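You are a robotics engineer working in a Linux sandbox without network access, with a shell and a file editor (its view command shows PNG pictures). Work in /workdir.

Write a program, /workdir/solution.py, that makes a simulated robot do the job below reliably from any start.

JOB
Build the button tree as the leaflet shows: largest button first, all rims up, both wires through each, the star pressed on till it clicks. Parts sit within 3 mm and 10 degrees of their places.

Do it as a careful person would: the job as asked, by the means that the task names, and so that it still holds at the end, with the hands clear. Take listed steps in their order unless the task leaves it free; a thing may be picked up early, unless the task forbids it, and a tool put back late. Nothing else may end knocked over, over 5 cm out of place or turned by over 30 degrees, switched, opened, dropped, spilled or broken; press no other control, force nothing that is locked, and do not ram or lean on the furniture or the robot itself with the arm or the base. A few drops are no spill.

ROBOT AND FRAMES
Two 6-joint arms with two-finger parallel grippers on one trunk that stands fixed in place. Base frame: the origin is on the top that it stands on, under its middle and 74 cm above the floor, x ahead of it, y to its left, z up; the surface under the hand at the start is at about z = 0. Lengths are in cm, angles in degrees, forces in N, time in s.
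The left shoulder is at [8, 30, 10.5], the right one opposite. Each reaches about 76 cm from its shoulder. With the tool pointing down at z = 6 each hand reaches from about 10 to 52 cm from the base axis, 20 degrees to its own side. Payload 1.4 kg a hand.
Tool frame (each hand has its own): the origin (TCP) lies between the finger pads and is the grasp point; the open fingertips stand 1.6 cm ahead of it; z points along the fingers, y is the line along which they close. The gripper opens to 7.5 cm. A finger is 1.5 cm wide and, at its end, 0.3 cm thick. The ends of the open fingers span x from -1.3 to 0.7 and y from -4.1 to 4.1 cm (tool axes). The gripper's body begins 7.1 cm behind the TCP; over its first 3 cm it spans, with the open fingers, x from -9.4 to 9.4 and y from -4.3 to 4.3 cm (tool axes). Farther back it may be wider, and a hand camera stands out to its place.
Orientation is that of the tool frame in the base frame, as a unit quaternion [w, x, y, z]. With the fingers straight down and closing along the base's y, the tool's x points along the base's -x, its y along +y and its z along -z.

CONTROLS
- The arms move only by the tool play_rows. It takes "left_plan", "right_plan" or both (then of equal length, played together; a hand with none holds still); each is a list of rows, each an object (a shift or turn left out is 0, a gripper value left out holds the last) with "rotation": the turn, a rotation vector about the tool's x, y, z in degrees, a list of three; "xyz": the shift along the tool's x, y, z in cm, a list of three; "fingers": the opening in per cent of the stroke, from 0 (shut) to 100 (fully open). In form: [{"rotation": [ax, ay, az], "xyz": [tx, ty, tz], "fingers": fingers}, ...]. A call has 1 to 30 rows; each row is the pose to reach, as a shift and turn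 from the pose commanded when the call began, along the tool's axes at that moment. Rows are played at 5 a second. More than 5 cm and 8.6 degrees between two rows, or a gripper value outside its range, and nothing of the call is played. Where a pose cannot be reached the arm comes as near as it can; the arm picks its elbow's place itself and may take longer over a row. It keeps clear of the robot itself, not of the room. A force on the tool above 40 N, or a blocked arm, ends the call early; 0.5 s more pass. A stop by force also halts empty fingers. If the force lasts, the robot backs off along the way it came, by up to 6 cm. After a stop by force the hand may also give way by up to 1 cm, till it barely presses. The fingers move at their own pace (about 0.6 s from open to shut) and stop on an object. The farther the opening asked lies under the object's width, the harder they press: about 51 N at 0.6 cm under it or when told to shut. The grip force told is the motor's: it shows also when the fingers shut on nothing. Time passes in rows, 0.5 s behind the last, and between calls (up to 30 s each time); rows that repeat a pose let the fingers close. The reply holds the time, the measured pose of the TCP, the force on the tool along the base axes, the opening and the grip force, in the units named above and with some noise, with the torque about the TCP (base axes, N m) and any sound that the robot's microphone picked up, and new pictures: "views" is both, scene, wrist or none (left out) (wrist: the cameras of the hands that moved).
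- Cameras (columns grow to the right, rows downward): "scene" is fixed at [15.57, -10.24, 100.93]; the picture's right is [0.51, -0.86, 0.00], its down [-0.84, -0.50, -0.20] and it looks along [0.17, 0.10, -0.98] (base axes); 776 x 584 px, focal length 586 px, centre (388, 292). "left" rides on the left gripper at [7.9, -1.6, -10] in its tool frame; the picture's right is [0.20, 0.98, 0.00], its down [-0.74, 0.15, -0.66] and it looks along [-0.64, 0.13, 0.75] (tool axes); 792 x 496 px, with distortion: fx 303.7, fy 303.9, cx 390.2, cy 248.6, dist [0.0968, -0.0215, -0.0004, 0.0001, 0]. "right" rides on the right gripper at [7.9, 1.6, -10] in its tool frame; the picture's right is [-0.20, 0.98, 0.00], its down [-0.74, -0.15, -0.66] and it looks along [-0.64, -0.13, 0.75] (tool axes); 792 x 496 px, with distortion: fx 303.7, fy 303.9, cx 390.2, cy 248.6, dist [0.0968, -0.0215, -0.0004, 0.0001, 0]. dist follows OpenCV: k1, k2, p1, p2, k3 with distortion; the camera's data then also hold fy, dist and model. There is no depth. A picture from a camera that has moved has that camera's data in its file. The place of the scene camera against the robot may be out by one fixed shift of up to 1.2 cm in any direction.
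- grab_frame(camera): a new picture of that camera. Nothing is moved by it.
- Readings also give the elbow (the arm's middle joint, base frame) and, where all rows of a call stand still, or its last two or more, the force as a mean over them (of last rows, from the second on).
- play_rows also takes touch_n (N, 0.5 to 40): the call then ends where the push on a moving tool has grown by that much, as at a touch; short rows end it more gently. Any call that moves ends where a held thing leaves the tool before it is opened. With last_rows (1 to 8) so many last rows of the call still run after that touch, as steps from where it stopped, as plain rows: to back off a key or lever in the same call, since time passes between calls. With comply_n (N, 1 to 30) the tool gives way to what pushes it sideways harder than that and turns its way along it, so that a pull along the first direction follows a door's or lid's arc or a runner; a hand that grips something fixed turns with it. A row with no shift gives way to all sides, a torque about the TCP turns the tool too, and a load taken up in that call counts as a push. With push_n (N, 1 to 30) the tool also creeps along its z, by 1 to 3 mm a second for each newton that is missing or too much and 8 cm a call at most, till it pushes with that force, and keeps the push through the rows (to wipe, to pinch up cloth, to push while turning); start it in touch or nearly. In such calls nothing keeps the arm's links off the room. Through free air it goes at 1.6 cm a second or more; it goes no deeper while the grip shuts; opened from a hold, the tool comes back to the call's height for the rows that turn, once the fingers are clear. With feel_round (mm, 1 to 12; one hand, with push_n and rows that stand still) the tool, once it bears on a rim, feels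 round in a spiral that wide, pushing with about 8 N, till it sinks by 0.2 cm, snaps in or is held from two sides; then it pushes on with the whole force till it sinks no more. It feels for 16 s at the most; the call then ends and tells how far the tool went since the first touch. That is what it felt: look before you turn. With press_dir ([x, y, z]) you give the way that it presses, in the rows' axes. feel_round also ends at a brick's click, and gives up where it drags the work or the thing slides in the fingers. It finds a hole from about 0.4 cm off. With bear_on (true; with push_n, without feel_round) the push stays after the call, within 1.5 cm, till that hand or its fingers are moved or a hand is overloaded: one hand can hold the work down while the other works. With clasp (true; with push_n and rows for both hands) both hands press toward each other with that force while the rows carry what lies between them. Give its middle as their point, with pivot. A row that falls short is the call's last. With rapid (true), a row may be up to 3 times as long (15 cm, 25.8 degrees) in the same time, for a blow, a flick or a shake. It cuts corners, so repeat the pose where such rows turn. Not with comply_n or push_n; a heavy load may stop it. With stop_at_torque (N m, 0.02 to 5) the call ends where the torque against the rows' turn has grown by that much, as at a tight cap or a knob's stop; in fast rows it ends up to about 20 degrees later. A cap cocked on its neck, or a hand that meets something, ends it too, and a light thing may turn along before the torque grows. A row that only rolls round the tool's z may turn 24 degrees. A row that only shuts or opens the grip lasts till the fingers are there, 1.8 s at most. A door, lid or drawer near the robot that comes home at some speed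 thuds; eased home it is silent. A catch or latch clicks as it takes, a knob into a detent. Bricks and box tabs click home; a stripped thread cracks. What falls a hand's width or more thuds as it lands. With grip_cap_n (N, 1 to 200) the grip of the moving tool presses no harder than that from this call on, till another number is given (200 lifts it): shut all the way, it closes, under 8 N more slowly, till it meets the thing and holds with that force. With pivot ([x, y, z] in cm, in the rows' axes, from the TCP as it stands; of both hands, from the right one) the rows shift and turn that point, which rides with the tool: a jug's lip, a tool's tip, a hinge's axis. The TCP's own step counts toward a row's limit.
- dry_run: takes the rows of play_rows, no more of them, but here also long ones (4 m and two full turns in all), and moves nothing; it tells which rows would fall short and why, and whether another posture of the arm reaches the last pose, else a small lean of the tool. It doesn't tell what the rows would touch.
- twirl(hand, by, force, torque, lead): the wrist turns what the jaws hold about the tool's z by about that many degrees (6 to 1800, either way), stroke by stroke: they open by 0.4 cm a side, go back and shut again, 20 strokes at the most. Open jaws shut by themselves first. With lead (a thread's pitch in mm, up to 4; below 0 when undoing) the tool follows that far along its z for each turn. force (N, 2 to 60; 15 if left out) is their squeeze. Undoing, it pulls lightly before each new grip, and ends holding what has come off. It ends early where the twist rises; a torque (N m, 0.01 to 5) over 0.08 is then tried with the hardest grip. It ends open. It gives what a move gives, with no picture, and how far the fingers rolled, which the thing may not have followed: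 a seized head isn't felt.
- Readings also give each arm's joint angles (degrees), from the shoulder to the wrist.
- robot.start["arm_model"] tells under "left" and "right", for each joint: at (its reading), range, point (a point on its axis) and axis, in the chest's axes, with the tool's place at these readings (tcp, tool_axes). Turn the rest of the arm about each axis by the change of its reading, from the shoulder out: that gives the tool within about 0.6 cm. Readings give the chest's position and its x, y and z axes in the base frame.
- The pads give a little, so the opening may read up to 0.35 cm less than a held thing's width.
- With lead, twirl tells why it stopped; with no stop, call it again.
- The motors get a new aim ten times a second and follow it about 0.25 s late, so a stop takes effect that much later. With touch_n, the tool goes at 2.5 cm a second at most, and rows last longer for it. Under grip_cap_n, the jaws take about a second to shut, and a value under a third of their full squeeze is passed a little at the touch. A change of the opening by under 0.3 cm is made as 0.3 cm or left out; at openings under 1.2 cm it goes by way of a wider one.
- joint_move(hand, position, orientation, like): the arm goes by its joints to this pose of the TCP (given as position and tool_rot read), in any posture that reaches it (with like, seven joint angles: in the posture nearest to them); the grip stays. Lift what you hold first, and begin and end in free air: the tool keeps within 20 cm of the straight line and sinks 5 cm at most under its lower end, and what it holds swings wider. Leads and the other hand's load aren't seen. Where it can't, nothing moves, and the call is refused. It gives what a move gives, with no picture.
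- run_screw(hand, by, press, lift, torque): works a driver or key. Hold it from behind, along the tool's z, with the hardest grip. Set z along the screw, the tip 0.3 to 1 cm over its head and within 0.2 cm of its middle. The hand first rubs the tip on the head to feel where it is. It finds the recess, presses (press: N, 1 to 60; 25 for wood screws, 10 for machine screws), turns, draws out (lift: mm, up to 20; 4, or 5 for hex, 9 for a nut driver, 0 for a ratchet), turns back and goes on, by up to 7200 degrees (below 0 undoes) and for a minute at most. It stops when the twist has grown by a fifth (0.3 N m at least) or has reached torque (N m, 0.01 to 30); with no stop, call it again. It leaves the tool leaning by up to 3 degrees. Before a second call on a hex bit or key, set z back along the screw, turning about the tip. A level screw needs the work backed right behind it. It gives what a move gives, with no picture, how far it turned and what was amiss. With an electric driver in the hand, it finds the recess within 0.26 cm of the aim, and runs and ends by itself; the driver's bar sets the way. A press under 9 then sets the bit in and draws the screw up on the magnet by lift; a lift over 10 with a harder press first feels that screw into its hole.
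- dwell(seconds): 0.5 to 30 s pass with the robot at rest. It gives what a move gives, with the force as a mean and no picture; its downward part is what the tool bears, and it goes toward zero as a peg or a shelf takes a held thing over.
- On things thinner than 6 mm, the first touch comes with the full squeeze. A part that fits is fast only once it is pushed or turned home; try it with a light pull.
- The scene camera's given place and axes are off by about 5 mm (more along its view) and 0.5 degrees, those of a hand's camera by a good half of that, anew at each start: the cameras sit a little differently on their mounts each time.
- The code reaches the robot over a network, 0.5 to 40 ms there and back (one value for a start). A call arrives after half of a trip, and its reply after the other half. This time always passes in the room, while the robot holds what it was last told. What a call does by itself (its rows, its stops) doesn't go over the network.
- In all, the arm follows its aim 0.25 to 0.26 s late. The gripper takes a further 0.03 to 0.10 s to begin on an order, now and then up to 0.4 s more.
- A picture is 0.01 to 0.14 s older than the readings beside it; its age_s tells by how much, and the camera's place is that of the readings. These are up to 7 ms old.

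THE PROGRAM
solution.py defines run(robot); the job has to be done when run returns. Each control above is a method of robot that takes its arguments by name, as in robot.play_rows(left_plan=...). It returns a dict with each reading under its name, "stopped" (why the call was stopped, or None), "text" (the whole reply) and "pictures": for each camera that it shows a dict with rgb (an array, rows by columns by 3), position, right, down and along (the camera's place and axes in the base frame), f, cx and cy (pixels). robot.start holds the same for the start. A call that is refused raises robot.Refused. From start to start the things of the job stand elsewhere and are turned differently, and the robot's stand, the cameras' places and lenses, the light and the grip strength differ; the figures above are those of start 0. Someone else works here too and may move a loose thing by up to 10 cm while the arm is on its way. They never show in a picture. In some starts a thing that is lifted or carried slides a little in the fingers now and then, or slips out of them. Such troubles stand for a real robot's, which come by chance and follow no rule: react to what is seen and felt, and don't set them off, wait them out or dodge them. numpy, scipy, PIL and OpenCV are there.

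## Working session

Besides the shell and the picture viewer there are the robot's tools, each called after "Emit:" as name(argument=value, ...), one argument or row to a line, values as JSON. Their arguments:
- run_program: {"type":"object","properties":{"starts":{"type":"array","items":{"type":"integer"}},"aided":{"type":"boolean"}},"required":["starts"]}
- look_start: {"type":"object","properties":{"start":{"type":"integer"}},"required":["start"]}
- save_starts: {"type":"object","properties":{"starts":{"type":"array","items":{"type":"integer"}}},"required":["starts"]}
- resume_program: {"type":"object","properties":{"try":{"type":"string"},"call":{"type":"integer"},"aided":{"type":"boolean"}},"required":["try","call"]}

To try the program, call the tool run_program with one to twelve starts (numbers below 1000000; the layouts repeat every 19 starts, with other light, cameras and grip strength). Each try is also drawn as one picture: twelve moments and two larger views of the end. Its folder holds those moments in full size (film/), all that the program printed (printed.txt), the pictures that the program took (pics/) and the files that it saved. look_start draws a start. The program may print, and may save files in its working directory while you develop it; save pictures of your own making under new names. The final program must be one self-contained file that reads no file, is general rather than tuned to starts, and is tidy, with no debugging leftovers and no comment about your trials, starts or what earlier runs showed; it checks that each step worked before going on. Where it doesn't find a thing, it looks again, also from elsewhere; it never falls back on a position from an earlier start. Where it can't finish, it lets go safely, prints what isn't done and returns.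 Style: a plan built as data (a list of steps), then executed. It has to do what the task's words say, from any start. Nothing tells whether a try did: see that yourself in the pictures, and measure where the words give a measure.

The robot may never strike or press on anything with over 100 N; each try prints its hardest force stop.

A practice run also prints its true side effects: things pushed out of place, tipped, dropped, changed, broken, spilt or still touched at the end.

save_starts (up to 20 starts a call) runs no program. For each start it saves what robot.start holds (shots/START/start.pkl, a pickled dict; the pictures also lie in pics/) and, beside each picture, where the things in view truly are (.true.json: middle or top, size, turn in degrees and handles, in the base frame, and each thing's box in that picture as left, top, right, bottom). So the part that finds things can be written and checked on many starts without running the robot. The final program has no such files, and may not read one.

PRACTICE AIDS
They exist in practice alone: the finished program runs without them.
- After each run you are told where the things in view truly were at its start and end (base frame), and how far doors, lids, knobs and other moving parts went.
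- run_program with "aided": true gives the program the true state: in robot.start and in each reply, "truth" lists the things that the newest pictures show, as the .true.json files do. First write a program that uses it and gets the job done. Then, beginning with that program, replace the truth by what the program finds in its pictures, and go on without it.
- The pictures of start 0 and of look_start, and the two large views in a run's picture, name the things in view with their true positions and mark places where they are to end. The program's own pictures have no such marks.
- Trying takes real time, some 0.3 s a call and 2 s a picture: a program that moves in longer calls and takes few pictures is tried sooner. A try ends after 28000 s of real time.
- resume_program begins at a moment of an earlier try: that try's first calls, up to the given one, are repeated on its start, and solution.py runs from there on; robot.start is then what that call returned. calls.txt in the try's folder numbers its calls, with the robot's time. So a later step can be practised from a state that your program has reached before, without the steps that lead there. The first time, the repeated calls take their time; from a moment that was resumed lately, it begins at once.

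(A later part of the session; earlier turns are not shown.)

```bash
cd /workdir/dev && cat p1.py p2.py
```

```text
"""Builds the button tree: seven buttons, largest first, then the star.

Each arm first learns its joint offsets by looking at the stand.  A part is
then found in the hand's camera, taken from the table and steered onto the
wires while both hands' cameras watch it from two sides.
Lengths are in cm, angles in degrees, poses are 4 x 4 matrices.
"""
import copy
from collections import namedtuple
from contextlib import suppress
from itertools import product

import cv2
import numpy as np
from scipy.ndimage import gaussian_filter1d
from scipy.spatial import ConvexHull
from scipy.spatial.transform import Rotation

# ---------------------------------------------------------------- geometry

X, Y, Z = np.eye(3)
RNG = np.random.default_rng(0)
inv = np.linalg.inv


def length(v):
    return np.linalg.norm(v, axis=-1)


def unit(v):
    return v / np.maximum(length(v), 1e-9)[..., None]


def wrap(angle, period=360):
    return (angle + period / 2) % period - period / 2


def bearing(v):
    return np.degrees(np.arctan2(v[..., 1], v[..., 0]))


def shift(v):
    """The pose(s) that shift by the vector(s) v."""
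    v = np.asarray(v, float)
    pose = np.tile(np.eye(4), v.shape[:-1] + (1, 1))
    pose[..., :3, 3] = v
    return pose


def turn(axis, angle=1.0):
    """The pose(s) that turn by the rotation vector(s) axis * angle."""
    v = np.radians(np.asarray(angle, float)[..., None] * axis)
    pose = shift(np.zeros(v.shape))
    pose[..., :3, :3] = Rotation.from_rotvec(v.reshape(-1, 3)).as_matrix().reshape(v.shape + (3,))
    return pose


def rotvec(pose):
    flat = Rotation.from_matrix(pose[..., :3, :3].reshape(-1, 3, 3)).as_rotvec(degrees=True)
    return flat.reshape(pose.shape[:-2] + (3,))


def place(pose):
    return pose[..., :3, 3]


def apply(pose, points):
    return points @ np.swapaxes(pose[..., :3, :3], -1, -2) + place(pose)[..., None, :]


def nudge(pose, step, spin=np.zeros(3)):
    """The pose shifted and turned about its own origin, both along the base axes."""
    return shift(place(pose) + step) @ turn(spin) @ shift(-place(pose)) @ pose


def hand(yaw, tilt):
    """Tool orientation with the fingers leaning by tilt from straight down toward yaw."""
    return turn(Z, yaw) @ turn(Y, 180 - np.asarray(tilt, float))


# -------------------------------------------------------------- kinematics

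BASES = {"left": np.array([6.0, 30, 0]), "right": np.array([6.0, -30, 0])}
AXES = np.array([Z, Y, Y, Y, Z, X])
LINKS = np.array([[2, 0, 10.5], [0, 0, 26.4], [24.5, 0, 6], [7.4, 0, 0], [0, 0, 0], [16.63, 0, -4.4]])
LOW = np.array([-140, -88, -66, -88, -84, -118])
HIGH = np.array([140, 118, 85, 88, 84, 118])
STROKE = 7.5


def frames(base, q):
    """The frames of the six joints and of the tool, for joint angles q."""
    pose, chain = shift(base), []
    for k in range(6):
        pose = pose @ turn(AXES[k], q[..., k])
        chain.append(pose)
        pose = pose @ shift(LINKS[k])
    return np.stack(chain + [pose @ turn(Y, 90)], -3)


def forward(base, q):
    return frames(base, q)[..., 6, :, :]


def inverse(base, pose):
    """Joint angles for the tool pose(s); out of reach, the elbow is beyond its limit."""
    wrist = shift(-base) @ pose @ turn(Y, -90) @ shift(-LINKS[5])
    swing = bearing(place(wrist))
    m = turn(Z, -swing) @ wrist
    pitch = np.arctan2(-m[..., 2, 0], m[..., 0, 0])
    side_bend = np.arcsin(np.clip(m[..., 1, 0], -1, 1))
    roll = np.arctan2(-m[..., 1, 2], m[..., 1, 1])
    r = m[..., 0, 3] - LINKS[0, 0] - LINKS[3, 0] * np.cos(pitch)
    z = m[..., 2, 3] - LINKS[0, 2] + LINKS[3, 0] * np.sin(pitch)
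    upper, fore = length(LINKS[1:3])
    bend = np.arccos(np.clip((r * r + z * z - upper ** 2 - fore ** 2) / (2 * upper * fore), -1, 1))
    shoulder = np.arctan2(r, z) - np.arctan2(fore * np.sin(bend), upper + fore * np.cos(bend))
    elbow = bend - np.arctan2(LINKS[2, 0], LINKS[2, 2])
    rest = np.degrees([shoulder, elbow, pitch - shoulder - elbow, side_bend, roll])
    return np.stack([swing, *rest], -1)


def twists(base, q, point):
    """How a point on the hand shifts (cm) and turns (radians) per radian of each joint: 6 x 6."""
    chain = frames(base, q)[:6]
    axes = np.einsum("kij,kj->ki", chain[:, :3, :3], AXES)
    return np.c_[np.cross(axes, point - place(chain)), axes].T



# ------------------------------------------------------------------ shapes

# Colours are (hue, strength) in the plane of log colour ratios.
RED, WOOD, BRASS, GOLD, DARK = (27, 0.55), (62, 0.45), (77, 0.55), (78, 0.75), (0, 0)
BUTTONS = {5.8: (154, 0.40), 5.3: (140, 0.45), 4.8: (197, 0.55), 4.3: (27, 0.80),
           3.8: (156, 0.47), 3.2: (75, 0.14), 2.6: (132, 0.43)}
HOLE_OFFSET, REEL_TOP, WIRE_TOP = 0.6, 6.2, 12.9
TIP = 1.6  # from the grasp point to the fingertips


class Trouble(Exception):
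    """A step did not work."""


class Solid:
    """A convex piece of a thing.  Its outline is looked for only if it has a colour; slop is its play."""

    def __init__(self, corners, colour=None, slop=0.0):
        self.corners, self.colour, self.slop = np.array(corners, float), colour, slop
        self.planes = np.unique(ConvexHull(self.corners).equations.round(5), axis=0)

    def hides(self, eye, points, margin):
        """Which of the points lie behind or inside the solid, grown by margin."""
        near = self.planes[:, :3] @ eye + self.planes[:, 3] - margin
        far = points @ self.planes[:, :3].T + self.planes[:, 3] - margin
        crossing = near / np.where(near == far, 1e-9, near - far)
        enter = np.where(near >= far, crossing, 0).max(-1, initial=0)
        return enter < np.where(near < far, crossing, 1).min(-1, initial=1)


def ring(radius, height, x=0.0, count=40):
    angles = np.linspace(0, 2 * np.pi, count, endpoint=False)
    return np.c_[x + radius * np.cos(angles), radius * np.sin(angles), np.full(count, height)]


def lathed(profile, colour=None, x=0.0, sides=40):
    """A solid of revolution about an upright axis, from (radius, height) pairs."""
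    return Solid(np.vstack([ring(r, z, x, sides) for r, z in profile]), colour)


def slab(*sections, colour=None):
    """A solid through rectangles, each given as (xs, ys, z)."""
    return Solid([(x, y, z) for xs, ys, z in sections for x in xs for y in ys], colour)


class Thing:
    """Solids that move together.  The origin is the middle of the underside; holes and wires lie along x."""

    rests, rest_doubt = np.eye(4)[None], np.zeros(6)  # the poses in which it lies on the table
    odd_rests = np.empty((0, 4, 4))  # and those in which it may only land after a fall
    middle = 0.0

    def __init__(self, name, solids, pose=None):
        self.name, self.solids, self.pose = name, solids, pose
        self.distance = np.inf  # from the camera that last placed it
        self.lost_at, self.fallen = None, False
        self.reliefs = [0.0, 0.035]  # how much of a rim shows on the upper face, and is expected to on the lower

    def fall(self):
        """Notes that the thing may now lie any way up, and on other things."""
        self.fallen, self.reliefs = True, [0.0, 0.06]

    def lost(self, how="is not where it was"):
        """Forgets where the thing is, and returns the trouble that this may mean."""
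        if self.pose is not None:
            self.lost_at, self.pose = self.centre, None
        return Trouble(f"the {self.name} {how}")

    def at(self, pose):
        twin = copy.copy(self)
        twin.pose = pose
        return twin

    @property
    def centre(self):
        return place(self.pose @ shift(Z * self.middle))

    @property
    def upright(self):
        return self.pose[2, 2] > 0.7


def grid(*values):
    return (axis.ravel().astype(float) for axis in np.meshgrid(*values))


class Button(Thing):
    """A hold is a part's pose in the axes of the tool that holds it."""

    height, middle, floor = 0.8, 0.4, 0.64
    held_doubt = np.array([0.3, 0.3, 0.3, 5, 5, 0])
    over = shift(Z * height) @ turn(X, 180)

    def __init__(self, across, colour):
        r = across / 2
        super().__init__(f"{across} cm button", [lathed([(r - 0.04, 0), (r, 0.07), (r, 0.67), (r - 0.07, 0.78)], colour)])
        self.radius, self.area = r, np.pi * r * (r + 0.4)

    def span(self, hold):
        return np.full(hold.shape[:-2], 2 * self.radius)

    def passable(self, hold):
        """Whether the hold leaves the top free for the other hand."""
        return ~from_above(hold)

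    def top_holds(self):
        """Holds by the rim with the fingertips just short of the underside, and their costs."""
        yaw, tilt = grid(range(0, 360, 10), [-30, -22, -10, 0, 10, 15, 20, 25, 30, 35, 40, 45])
        height = 0.08 + 0.45 * np.abs(np.sin(np.radians(tilt))) + 0.3 * np.cos(np.radians(tilt))
        return inv(shift(np.outer(height, Z)) @ hand(yaw, tilt) @ shift([-0.12, 0, 0.3 - TIP])), ((tilt - 22) / 20) ** 2

    def grasps(self):
        """Tool poses that take it from where it lies, the holds that they give, and their costs."""
        holds, costs = self.top_holds()
        holds = holds if self.upright else holds @ self.over
        return self.pose @ inv(holds), holds, costs


class Star(Thing):
    height, middle, radius, area = 4.4, 1.9, 2.5, 11.0
    rests = turn(Z, range(0, 360, 45)) @ shift([0, 1.7, 1.45]) @ turn(X, 103)
    odd_rests = np.vstack([turn(Z, range(0, 360, 45)) @ shift([-1.7, 0, 1.2]) @ turn(Y, 79), turn(Z, range(0, 180, 45)),
                           turn(Z, range(0, 360, 45)) @ shift([-0.7, 0, 3.57]) @ turn(Y, 144)])
    rest_doubt = np.array([0, 0, 0.05, 8, 8, 30])
    held_doubt = np.array([0.3, 0.3, 0.3, 6, 6, 6])

    def __init__(self):
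        point = np.array([(x, y, z) for x, z in [(0, 0), (0.54, 0.74), (0, 1.87), (-0.54, 0.74)] for y in (-0.35, 0.35)])
        points = [Solid(apply(shift(Z * 2.55) @ turn(Y, 72 * k), point), GOLD) for k in range(5)]
        super().__init__("star", [lathed([(1.2, 0), (1.2, 1.3)], GOLD)] + points)

    def span(self, hold):
        """The width between the fingers: across the side points, the faces, from end to end, or across the foot."""
        closing = np.abs(hold[..., 1, :3]).argmax(-1)
        return np.where(from_above(hold) | (closing == 2), np.choose(closing, [3.56, 0.7, self.height]), 2.4)

    def passable(self, hold):
        return self.span(hold) == 2.4

    def top_holds(self):
        """Holds by its two faces or, less firmly, by its side points, and their costs."""
        yaw, tilt = grid([0, 90, 180, 270], range(0, 46, 5))
        points = yaw % 180 > 0
        tools = shift(np.outer(np.where(points, 3.13, 1.95), Z)) @ hand(yaw, tilt) @ shift(np.outer(0.7 * points - TIP, Z))
        return inv(tools), ((tilt - 18) / 20) ** 2 + 6 * points

    def grasps(self):
        """On its side it is taken by the foot or, just to move it, from end to end; the fingers line it up."""
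        if self.upright:
            holds, costs = self.top_holds()
            return self.pose @ inv(holds), holds, costs
        yaw, askew, tilt = grid([0, 90, 180, 270], [-24, -12, 0, 12, 24], range(-32, 41, 6))
        ends = yaw % 180 > 0
        middles = apply(self.pose, np.outer(np.where(ends, self.height / 2, 0.7), Z)) - np.outer(0.2 * ends, Z)
        tools, lined_up = (shift(middles) @ hand(bearing(self.pose[:3, 2]) + yaw + off, tilt)
                           @ shift([0.1, 0, 0.65 - TIP]) for off in (askew, 0))
        awkward = np.where(ends, askew != 0, np.where(yaw, tilt > 15, tilt < 0))
        return tools, inv(lined_up) @ self.pose, np.where(awkward, np.inf, ((tilt - 12) / 25) ** 2 + (askew / 14) ** 2 + 4 * ends)


def from_above(hold):
    """Whether the hand comes from above when the part is upright."""
    return hold[..., 2, 2] < -0.6


class Stand(Thing):
    radius, area = 5.0, 85.0
    rest_doubt = np.array([0, 0, 0, 0, 0, 2])

    def __init__(self):
        wire = [(0.15, REEL_TOP), (0.15, WIRE_TOP - 0.25), (0.03, WIRE_TOP)]
        super().__init__("stand", [lathed([(5, 0), (5, 1.06), (4.92, 1.18), (2, 1.5)], RED),
                                   lathed([(2.1, REEL_TOP - 0.5), (2.1, REEL_TOP)], WOOD),
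                                   lathed([(1.7, 1.5), (1.7, REEL_TOP - 0.5)], sides=16)]
                         + [lathed(wire, BRASS, x, 12) for x in (-HOLE_OFFSET, HOLE_OFFSET)])
        self.top, self.height = REEL_TOP, WIRE_TOP  # where the next part will sit, and the highest point

    def stack(self, part):
        self.solids = self.solids + [Solid(solid.corners + Z * self.top, solid.colour, 0.05) for solid in part.solids]
        self.top += part.height
        self.height = max(self.height, self.top)


def finger(sign, y=0.0):
    """A finger in the tool's axes, with its pad in the plane at y."""
    end = ((-0.58, 0.58), (y, y + 0.29 * sign), TIP)
    waist = ((-2.86, 0.73), (y, y + 0.7 * sign), -1.3)
    root = ((-8.2, 1.4), (y, y + 2.3 * sign), -6.2)
    return [slab(end, waist, colour=DARK), slab(waist, root)]


HOLE = lathed([(0.2, 0), (0.2, 0.1)], sides=8)
FINGERS = {sign: finger(sign) for sign in (-1, 1)}
PALM = [slab(((-9.4, 1.2), (-4.3, 4.3), -6.2), ((-9.4, 1.2), (-4.3, 4.3), -10)),
        lathed([(3.2, -10), (3.2, -19)], x=-4.4, sides=8)]


def hand_things(pose, width):
    """The palm and the two fingers of a hand."""
    fingers = [Thing("finger", FINGERS[sign], pose @ shift(Y * sign * width / 2)) for sign in (-1, 1)]
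    return [Thing("palm", PALM, pose)] + fingers


def in_sight(eye, points, things, margin=0.1, own=None):
    """Which of the points none of the things hides from the eye."""
    free = np.ones(points.shape[:-1], bool)
    for thing in things:
        back = inv(thing.pose)
        local_eye, local = apply(back, eye[None])[0], apply(back, points)
        for solid in thing.solids:
            if solid is not own:
                free &= ~solid.hides(local_eye, local, margin)
    return free


# ---------------------------------------------------------------- pictures

class Lens:
    def __init__(self, picture):
        self.focus = np.array([picture["f"], picture.get("fy", picture["f"])])
        self.centre = np.array([picture["cx"], picture["cy"]])
        self.warp = np.array(picture.get("dist", np.zeros(5)), float)
        self.size = np.array(picture["rgb"].shape[1::-1])

    def pixels(self, local):
        """Where points given in the camera's axes show in the picture."""
        flat = local[..., :2] / np.maximum(local[..., 2:], 1e-3)
        k1, k2, p1, p2, k3 = self.warp
        r = np.minimum((flat ** 2).sum(-1, keepdims=True), 3.5)
        skew = np.array([p2, p1])
        gain = 1 + r * (k1 + r * (k2 + r * k3)) + 2 * (flat @ skew)[..., None]
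        return (flat * gain + r * skew) * self.focus + self.centre

    def rays(self, pixels):
        flat = cv2.undistortPoints(((pixels - self.centre) / self.focus).reshape(-1, 1, 2), np.eye(3), self.warp)
        return np.c_[flat[:, 0], np.ones(len(flat))]

    def shows(self, pixels, border):
        return ((pixels > border) & (pixels < self.size - 1 - border)).all(-1)
< truncated lines 370-420 >
... contour in cv2.findContours(mask, cv2.RETR_EXTERNAL, cv2.CHAIN_APPROX_SIMPLE)[0]:
            rays = self.lens.rays(cv2.convexHull(contour)[:, 0]) @ pose[:3, :3].T
            if cv2.contourArea(contour) > 60 and unit(rays)[:, 2].max() < -0.25:
                found.append(np.float32(pose[:2, 3] + rays[:, :2] * (height - pose[2, 3]) / rays[:, 2:]))
        return found


def likeness(rgb, colour):
    """About 1 where a pixel has the colour and 0 where it is grey or of another hue."""
    if colour is DARK:
        return -np.log(rgb.mean(-1) + 10)
    red, green, blue = np.moveaxis(np.log(rgb + 10), -1, 0)
    a, b = (red - green) / 2 ** 0.5, (red + green - 2 * blue) / 6 ** 0.5
    cos, sin = np.cos(np.radians(colour[0])), np.sin(np.radians(colour[0]))
    along, aside = a * cos + b * sin, b * cos - a * sin
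    return np.clip(along / colour[1], 0, 1) * np.exp(-(aside / (0.05 + 0.3 * np.abs(along))) ** 2)


# ------------------------------------------------- fitting shapes to pictures

GAMMA = 2.2  # a lens blurs in linear light, so edges are located there
ARM_DOUBT = np.array([0.8, 0.6, 1.2, 3, 2, 2, 0.25, 0.25, 0.3])  # joint offsets, then a shift of the base


def outline(lens, eye, thing, solid, around):
    """Visible points of a solid's outline (in the thing's axes), their pixels and outward normals."""
    to_camera = inv(eye) @ thing.pose
    local = apply(to_camera, solid.corners)
    flat = local[:, :2] / np.maximum(local[:, 2:], 1)
    order = cv2.convexHull(flat.astype(np.float32), returnPoints=False)[:, 0]
    order = np.r_[order, order[0]]
    arc = np.r_[0, np.cumsum(length(np.diff(flat[order], axis=0)))] * lens.focus[0]
    marks = np.linspace(1, arc[-1] - 1, min(int(arc[-1] / 2.5) + 3, 160)) + np.array([[0], [-0.5], [0.5]])
    points = np.stack([np.interp(marks, arc, c) for c in solid.corners[order].T], -1)
    pixels, before, after = lens.pixels(apply(to_camera, points))
    normals = unit(after - before)[:, ::-1] * [1, -1]
    good = lens.shows(pixels, 5)
    world, eye = apply(thing.pose, points[0, good]), place(eye)
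    alike = Thing("backdrop", [other for other in thing.solids if other.colour == solid.colour], thing.pose)
    good[good] = in_sight(eye, world, around, own=solid) & in_sight(eye, 2 * world - eye, [alike], own=solid)
    return points[0, good], pixels[good], normals[good]


def edges(view, thing, around, reach):
    """For each solid in sight: outline points, where their edges show within reach pixels, normals, clearness."""
    eye, steps, profiles = view.pose, np.arange(-reach - 3, reach + 3.1, 0.5), {}
    shifts = np.stack(np.meshgrid(*[np.arange(-reach, reach + 0.1, max(0.5, reach / 12))] * 2), -1).reshape(-1, 2)
    shifts = shifts[length(shifts) <= reach]
    votes = np.zeros(len(shifts))
    for solid in thing.solids:
        points, pixels, normals = outline(view.lens, eye, thing, solid, around) if solid.colour else ([],) * 3
        if not len(points):
            continue
        lines = pixels[:, None] + steps[:, None] * normals[:, None]
        along = normals[:, None, ::-1] * [1, -1]
        colours = np.mean([view.sample(lines + k * along) for k in (-1, 0, 1)], 0)
        slope = length(gaussian_filter1d(colours ** GAMMA, 1.2, 1, order=1))
        slope /= GAMMA * (colours.mean((1, 2))[:, None] + 20) ** (GAMMA - 0.5)
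        like = likeness(colours, solid.colour)
        fade = 4 * np.clip(np.roll(like, 3, 1) - np.roll(like, -4, 1), 0, 0.5) + view.lenience
        peak = (slope >= np.roll(slope, 1, 1)) & (slope > np.roll(slope, -1, 1)) & (np.abs(steps) <= reach)
        clear = peak * np.minimum(fade, 1) * np.minimum(slope / 0.25, 1)
        at_shifts = np.rint(2 * (normals @ shifts.T - steps[0])).astype(int)
        votes += np.take_along_axis(gaussian_filter1d(clear, 1 + reach / 5, 1), at_shifts, 1).sum(0)
        profiles[solid] = points, pixels, normals, slope, peak * slope ** 0.5 * fade, clear
    agreed, found = shifts[(votes * (1 - 0.2 * (length(shifts) / reach) ** 2)).argmax()], {}
    for solid, (points, pixels, normals, slope, merit, clear) in profiles.items():
        near = np.exp(-((steps - (normals @ agreed)[:, None]) / (0.7 * reach)) ** 2)
        rows, best = np.arange(len(points)), (merit * near).argmax(1).clip(1, len(steps) - 2)
        a, b, c = (slope[rows, best + k] for k in (-1, 0, 1))
        miss = steps[best] + 0.25 * np.clip((a - c) / np.minimum(a - 2 * b + c, -1e-9), -1, 1)
        found[solid] = points, pixels + miss[:, None] * normals, normals, clear[rows, best]
    return found


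def evidence(lens, eye, thing, matches, scale):
    """Normal equations (6 x 7) for a thing's shift and turn in one view, and how many of its points agree."""
    equations, count, agree = np.zeros((7, 7)), 0, 0
    for solid, (points, pixels, normals, clear) in matches.items():
        world = apply(thing.pose, points)
        probes = lens.pixels(apply(inv(eye), world + 0.01 * np.eye(4, 3, -1)[:, None]))
        miss, *beside = ((probes - pixels) * normals).sum(-1)
        push = (np.array(beside) - miss).T / 0.01
        rows = np.c_[push, np.cross(world - place(thing.pose), push), miss, normals, np.ones(len(miss))]
        full = rows.T @ (rows * (clear / (scale ** 2 + miss ** 2))[:, None])
        # The whole outline may be shifted and grown a little without telling anything about the pose.
        slop = 0.15 + solid.slop * length(push).mean()
        shared = full[7:, 7:] + np.diag(1 / np.array([slop, slop, 0.3]) ** 2)
        equations += full[:7, :7] - full[:7, 7:] @ np.linalg.solve(shared, full[7:, :7])
        count, agree = count + len(miss), agree + (clear * (np.abs(miss) < 0.5 + 0.03 * length(push))).sum()
    return equations[:6], count, agree


def fit(views, doubts, around=(), reaches=(6, 4, 3, 2), play=0.0, learn=False, afresh=True):
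    """Moves things till their outlines lie on the edges in the views (those found earlier, unless afresh).

    doubts maps each thing to how far it may be off: x, y, z and the turns about them.  play is the
    degrees by which the joints may be off in one view; with learn, the arms' own errors are fitted too.
    Returns, for each view and thing, how many outline points are in sight and how many of them agree.
    """
    arms = list({view.arm: 0 for view in views})
    spreads = {**doubts, **{view: [play] * 6 for view in views}, **{arm: learn * ARM_DOUBT for arm in arms}}
    ends = np.cumsum([len(spread) for spread in spreads.values()])
    slot = {key: np.arange(end - len(spreads[key]), end) for key, end in zip(spreads, ends)}
    stiffness = 1 / np.maximum(np.concatenate(list(spreads.values())), 1e-5) ** 2
    moved = np.zeros(len(stiffness))
    per_degree = np.diag(np.r_[1, 1, 1, np.radians([1, 1, 1])])
    tally = np.zeros((len(views), len(doubts), 2))
    for reach in reaches:
        for view in views if afresh else ():
            hiding = [*doubts, *around, *view.own_hand()]
            view.matches.update({thing: edges(view, thing, hiding, reach) | view.holes.get(thing, {}) for thing in doubts})
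        for scale in (reach / 2, reach / 3.5):
            normal, pull = np.diag(stiffness), stiffness * moved
            for i, view in enumerate(views):
                eye = view.pose
                for j, thing in enumerate(doubts):
                    if view.matches.get(thing):
                        equations, *tally[i, j] = evidence(view.lens, eye, thing, view.matches[thing], scale)
                        joints = np.radians(twists(view.arm.base, view.q, place(thing.pose)))
                        lever = np.c_[per_degree, -joints, -joints @ np.eye(6, 9) - np.eye(6, 3) @ view.arm.base_shifts]
                        columns = np.r_[slot[thing], slot[view], slot[view.arm]]
                        normal[np.ix_(columns, columns)] += lever.T @ equations[:, :6] @ lever
                        pull[columns] += lever.T @ equations[:, 6]
            step = -np.linalg.solve(normal, pull)
            moved += step
            for thing in doubts:
                thing.pose = nudge(thing.pose, *step[slot[thing]].reshape(2, 3))
            for view in views:
                view.play = view.play + step[slot[view]]
            for arm in arms:
                arm.set_errors(arm.errors + step[slot[arm]])
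    return tally


def share(tally):
    """The share of the outline points that agree; too few points count against it."""
    return tally[..., 1] / (tally[..., 0] + 8)


def face_wires(views, stand):
    """Turns the stand till its wires lie where they show."""
    angles = np.arange(-90, 90, 1.0)
    wires = [(x, 0, z) for x in (-HOLE_OFFSET, HOLE_OFFSET) for z in np.linspace(stand.top + 0.5, WIRE_TOP - 0.3, 12)]
    world = apply(stand.pose @ turn(Z, angles), np.array(wires))
    total = np.zeros(len(angles))
    for view in views:
        pixels = view.pixels(world)
        usable = view.lens.shows(pixels, 2) & in_sight(place(view.pose), world, view.own_hand())
        total += (likeness(view.sample(pixels), BRASS) * usable.all(0)).mean(1)
    stand.pose = stand.pose @ turn(Z, angles[gaussian_filter1d(total, 2, mode="wrap").argmax()])


def face_holes(view, part, within=90):
    """Turns a button till its holes lie on two dark spots, and notes in the view where these show."""
    cell, floor = 0.02, part.floor if part.pose[:3, 2] @ (place(view.pose) - part.centre) > 0 else 0
    ticks = np.arange(-60, 61) * cell
    face = np.stack(np.meshgrid(ticks, ticks, [floor]), -1)[:, :, 0]
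    dark = likeness(view.sample(view.pixels(apply(part.pose, face))), DARK).astype(np.float32)
    spots = np.maximum(cv2.GaussianBlur(dark, (0, 0), 0.1 / cell) - cv2.GaussianBlur(dark, (0, 0), 0.22 / cell), 0)
    spins = turn(Z, np.arange(-within, within, 0.5))
    pairs = np.array([cv2.getRectSubPix(spots, (35, 35), 60 + hole) * cv2.getRectSubPix(spots, (35, 35), 60 - hole)
                      for hole in spins[:, :2, 0] * HOLE_OFFSET / cell])
    best, row, column = np.unravel_index(pairs.argmax(), pairs.shape)
    part.dbg = np.array([column - 17, row - 17]) * cell, rotvec(spins[best])[2], pairs.max() ** 0.5
    if pairs.max() > 0.1 ** 2:
        holes = np.repeat([[-HOLE_OFFSET, 0, floor], [HOLE_OFFSET, 0, floor]], 8, 0)
        pixels = view.pixels(apply(part.pose @ shift([(column - 17) * cell, (row - 17) * cell, 0]) @ spins[best], holes))
        view.holes[part] = {HOLE: (holes, pixels, np.tile(ring(1, 0, count=8)[:, :2], (2, 1)), np.ones(16))}
        part.pose = part.pose @ spins[best]


def rim_relief(view, part):
    """How strongly the inner wall of a rim shows on the far side of the face that is taken for a button's top."""
    far = bearing(-apply(inv(part.pose), place(view.pose)[None])[0])
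    radii = np.arange(0, part.radius - 0.25, 0.025)
    face = apply(part.pose @ turn(Z, far + np.arange(-80, 80, 2.0)), np.outer(radii, X) + Z * 0.76)
    shade = likeness(view.sample(view.pixels(face)), DARK).reshape(10, -1, len(radii)).mean(1)
    ridges = gaussian_filter1d(shade, 1.5, mode="nearest") - gaussian_filter1d(shade, 7, mode="nearest")
    return np.median(np.ptp(ridges[:, radii > 0.8 * part.radius - 0.3], axis=1))


def candidates(view, thing):
    """Places where the colours tell that the thing may lie; one that has fallen may touch another of its colour."""
    for outer in view.patches(thing.solids[0].colour, 0.7):
        m = cv2.moments(outer)
        if 0.5 < m["m00"] / thing.area < 1.7 + thing.fallen:
            yield m["m10"] / m["m00"], m["m01"] / m["m00"]
        if thing.fallen and isinstance(thing, Button) and 1.2 < m["m00"] / thing.area and m["m00"] < 200:
            ticks = (np.arange(low, high, 0.7 * thing.radius) for low, high in zip(outer.min(0), outer.max(0)))
            yield from (xy for xy in zip(*grid(*ticks)) if cv2.pointPolygonTest(outer, xy, True) > thing.radius / 2)


def spot(view, thing, doubt=0.3, farthest=58):
    """The thing where it lies on the table in a view, or None; doubt is how far off the table may be (cm)."""
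    best, found = 0.6, None
    doubts = thing.rest_doubt + [3, 3, doubt, 2 * doubt, 2 * doubt, 0] + thing.fallen * np.array([0, 0, 0.4, 10, 10, 0])
    middles = [np.array([x, y, 0]) for x, y in candidates(view, thing) if -8 < x < farthest and abs(y) < 56]
    for rest, middle in product(np.vstack([thing.rests, *[thing.odd_rests] * thing.fallen]), middles):
        twin = thing.at(shift(middle) @ rest)
        twin.distance = length(place(view.pose) - middle)
        if share(fit([view], {twin: doubts}, (), (4 + 40 * thing.radius / twin.distance, 5, 3))) < 0.2:
            continue
        score = share(fit([view], {twin: doubts / 2}, (), (3, 2)))[0, 0]
        lean, twin.lift = length(twin.pose[2, :3] - rest[2, :3]), (twin.centre - thing.at(rest).centre)[2]
        twin.level = abs(twin.pose[2, 2] - rest[2, 2]) < 0.1 and lean < 0.1 + 0.3 * isinstance(thing, Star)
        twin.level &= abs(twin.lift) < 2.5 * doubt
        if score > best and (twin.level or thing.fallen and -0.4 < twin.lift < 2):
            best, found = score, twin
        if best > 0.85:
            break
    return found


def learn_mount(arm, views):
    """Shifts the camera on its mount till the open fingers show where they are."""
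    blend = copy.copy(views[0])
    blend.image = np.percentile([view.image for view in views], 80, 0).astype(np.float32)
    blend.width, blend.matches = None, {}
    fingers = Thing("fingers", finger(-1, -STROKE / 2) + finger(1, STROKE / 2), blend.tool)
    if share(fit([blend], {fingers: [0.4] * 3 + [0] * 3}, reaches=(16, 12, 8, 5, 3, 2))) > 0.6:
        arm.mount = inv(fingers.pose) @ blend.pose


def learn_offsets(views, stand, buttons):
    """Finds the joint offsets with which all views agree on where the stand and the buttons are."""
    def adjust(things):
        for view in views:
            view.play = np.zeros(6)
            view.arm.set_errors(np.zeros(9))
        doubts = {thing: [5, 5, 0, 0, 0, 0] for thing in things}
        return fit(views, doubts, reaches=(60, 30, 15, 8, 4, 2, 2), play=0.15, learn=True, afresh=False)

    alone = []
    for view in views:
        twin = spot(view, stand, 2.0)
        if twin:
            twin.pose = shift(place(twin.pose) * [1, 1, 0]) @ turn(Z, bearing(twin.pose[:3, 0]))
            alone.append(twin)
    adjust(alone)
    shared = []
    for thing in [stand, *buttons]:
        seen = {view: twin for view in views if (twin := spot(view, thing, 0.4))}
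        if len(seen) > 1:
            places = np.array([place(twin.pose) * [1, 1, 0] for twin in seen.values()])
            shared.append(thing.at(shift(places[(length(places[:, None] - places) < 3).sum(1).argmax()])))
            for view, twin in seen.items():
                spin = turn(Z, bearing(twin.pose[:3, 0]))
                view.matches[shared[-1]] = {solid: (apply(spin, points), *rest)
                                            for solid, (points, *rest) in view.matches[twin].items()}
    return shared, adjust(shared)
```

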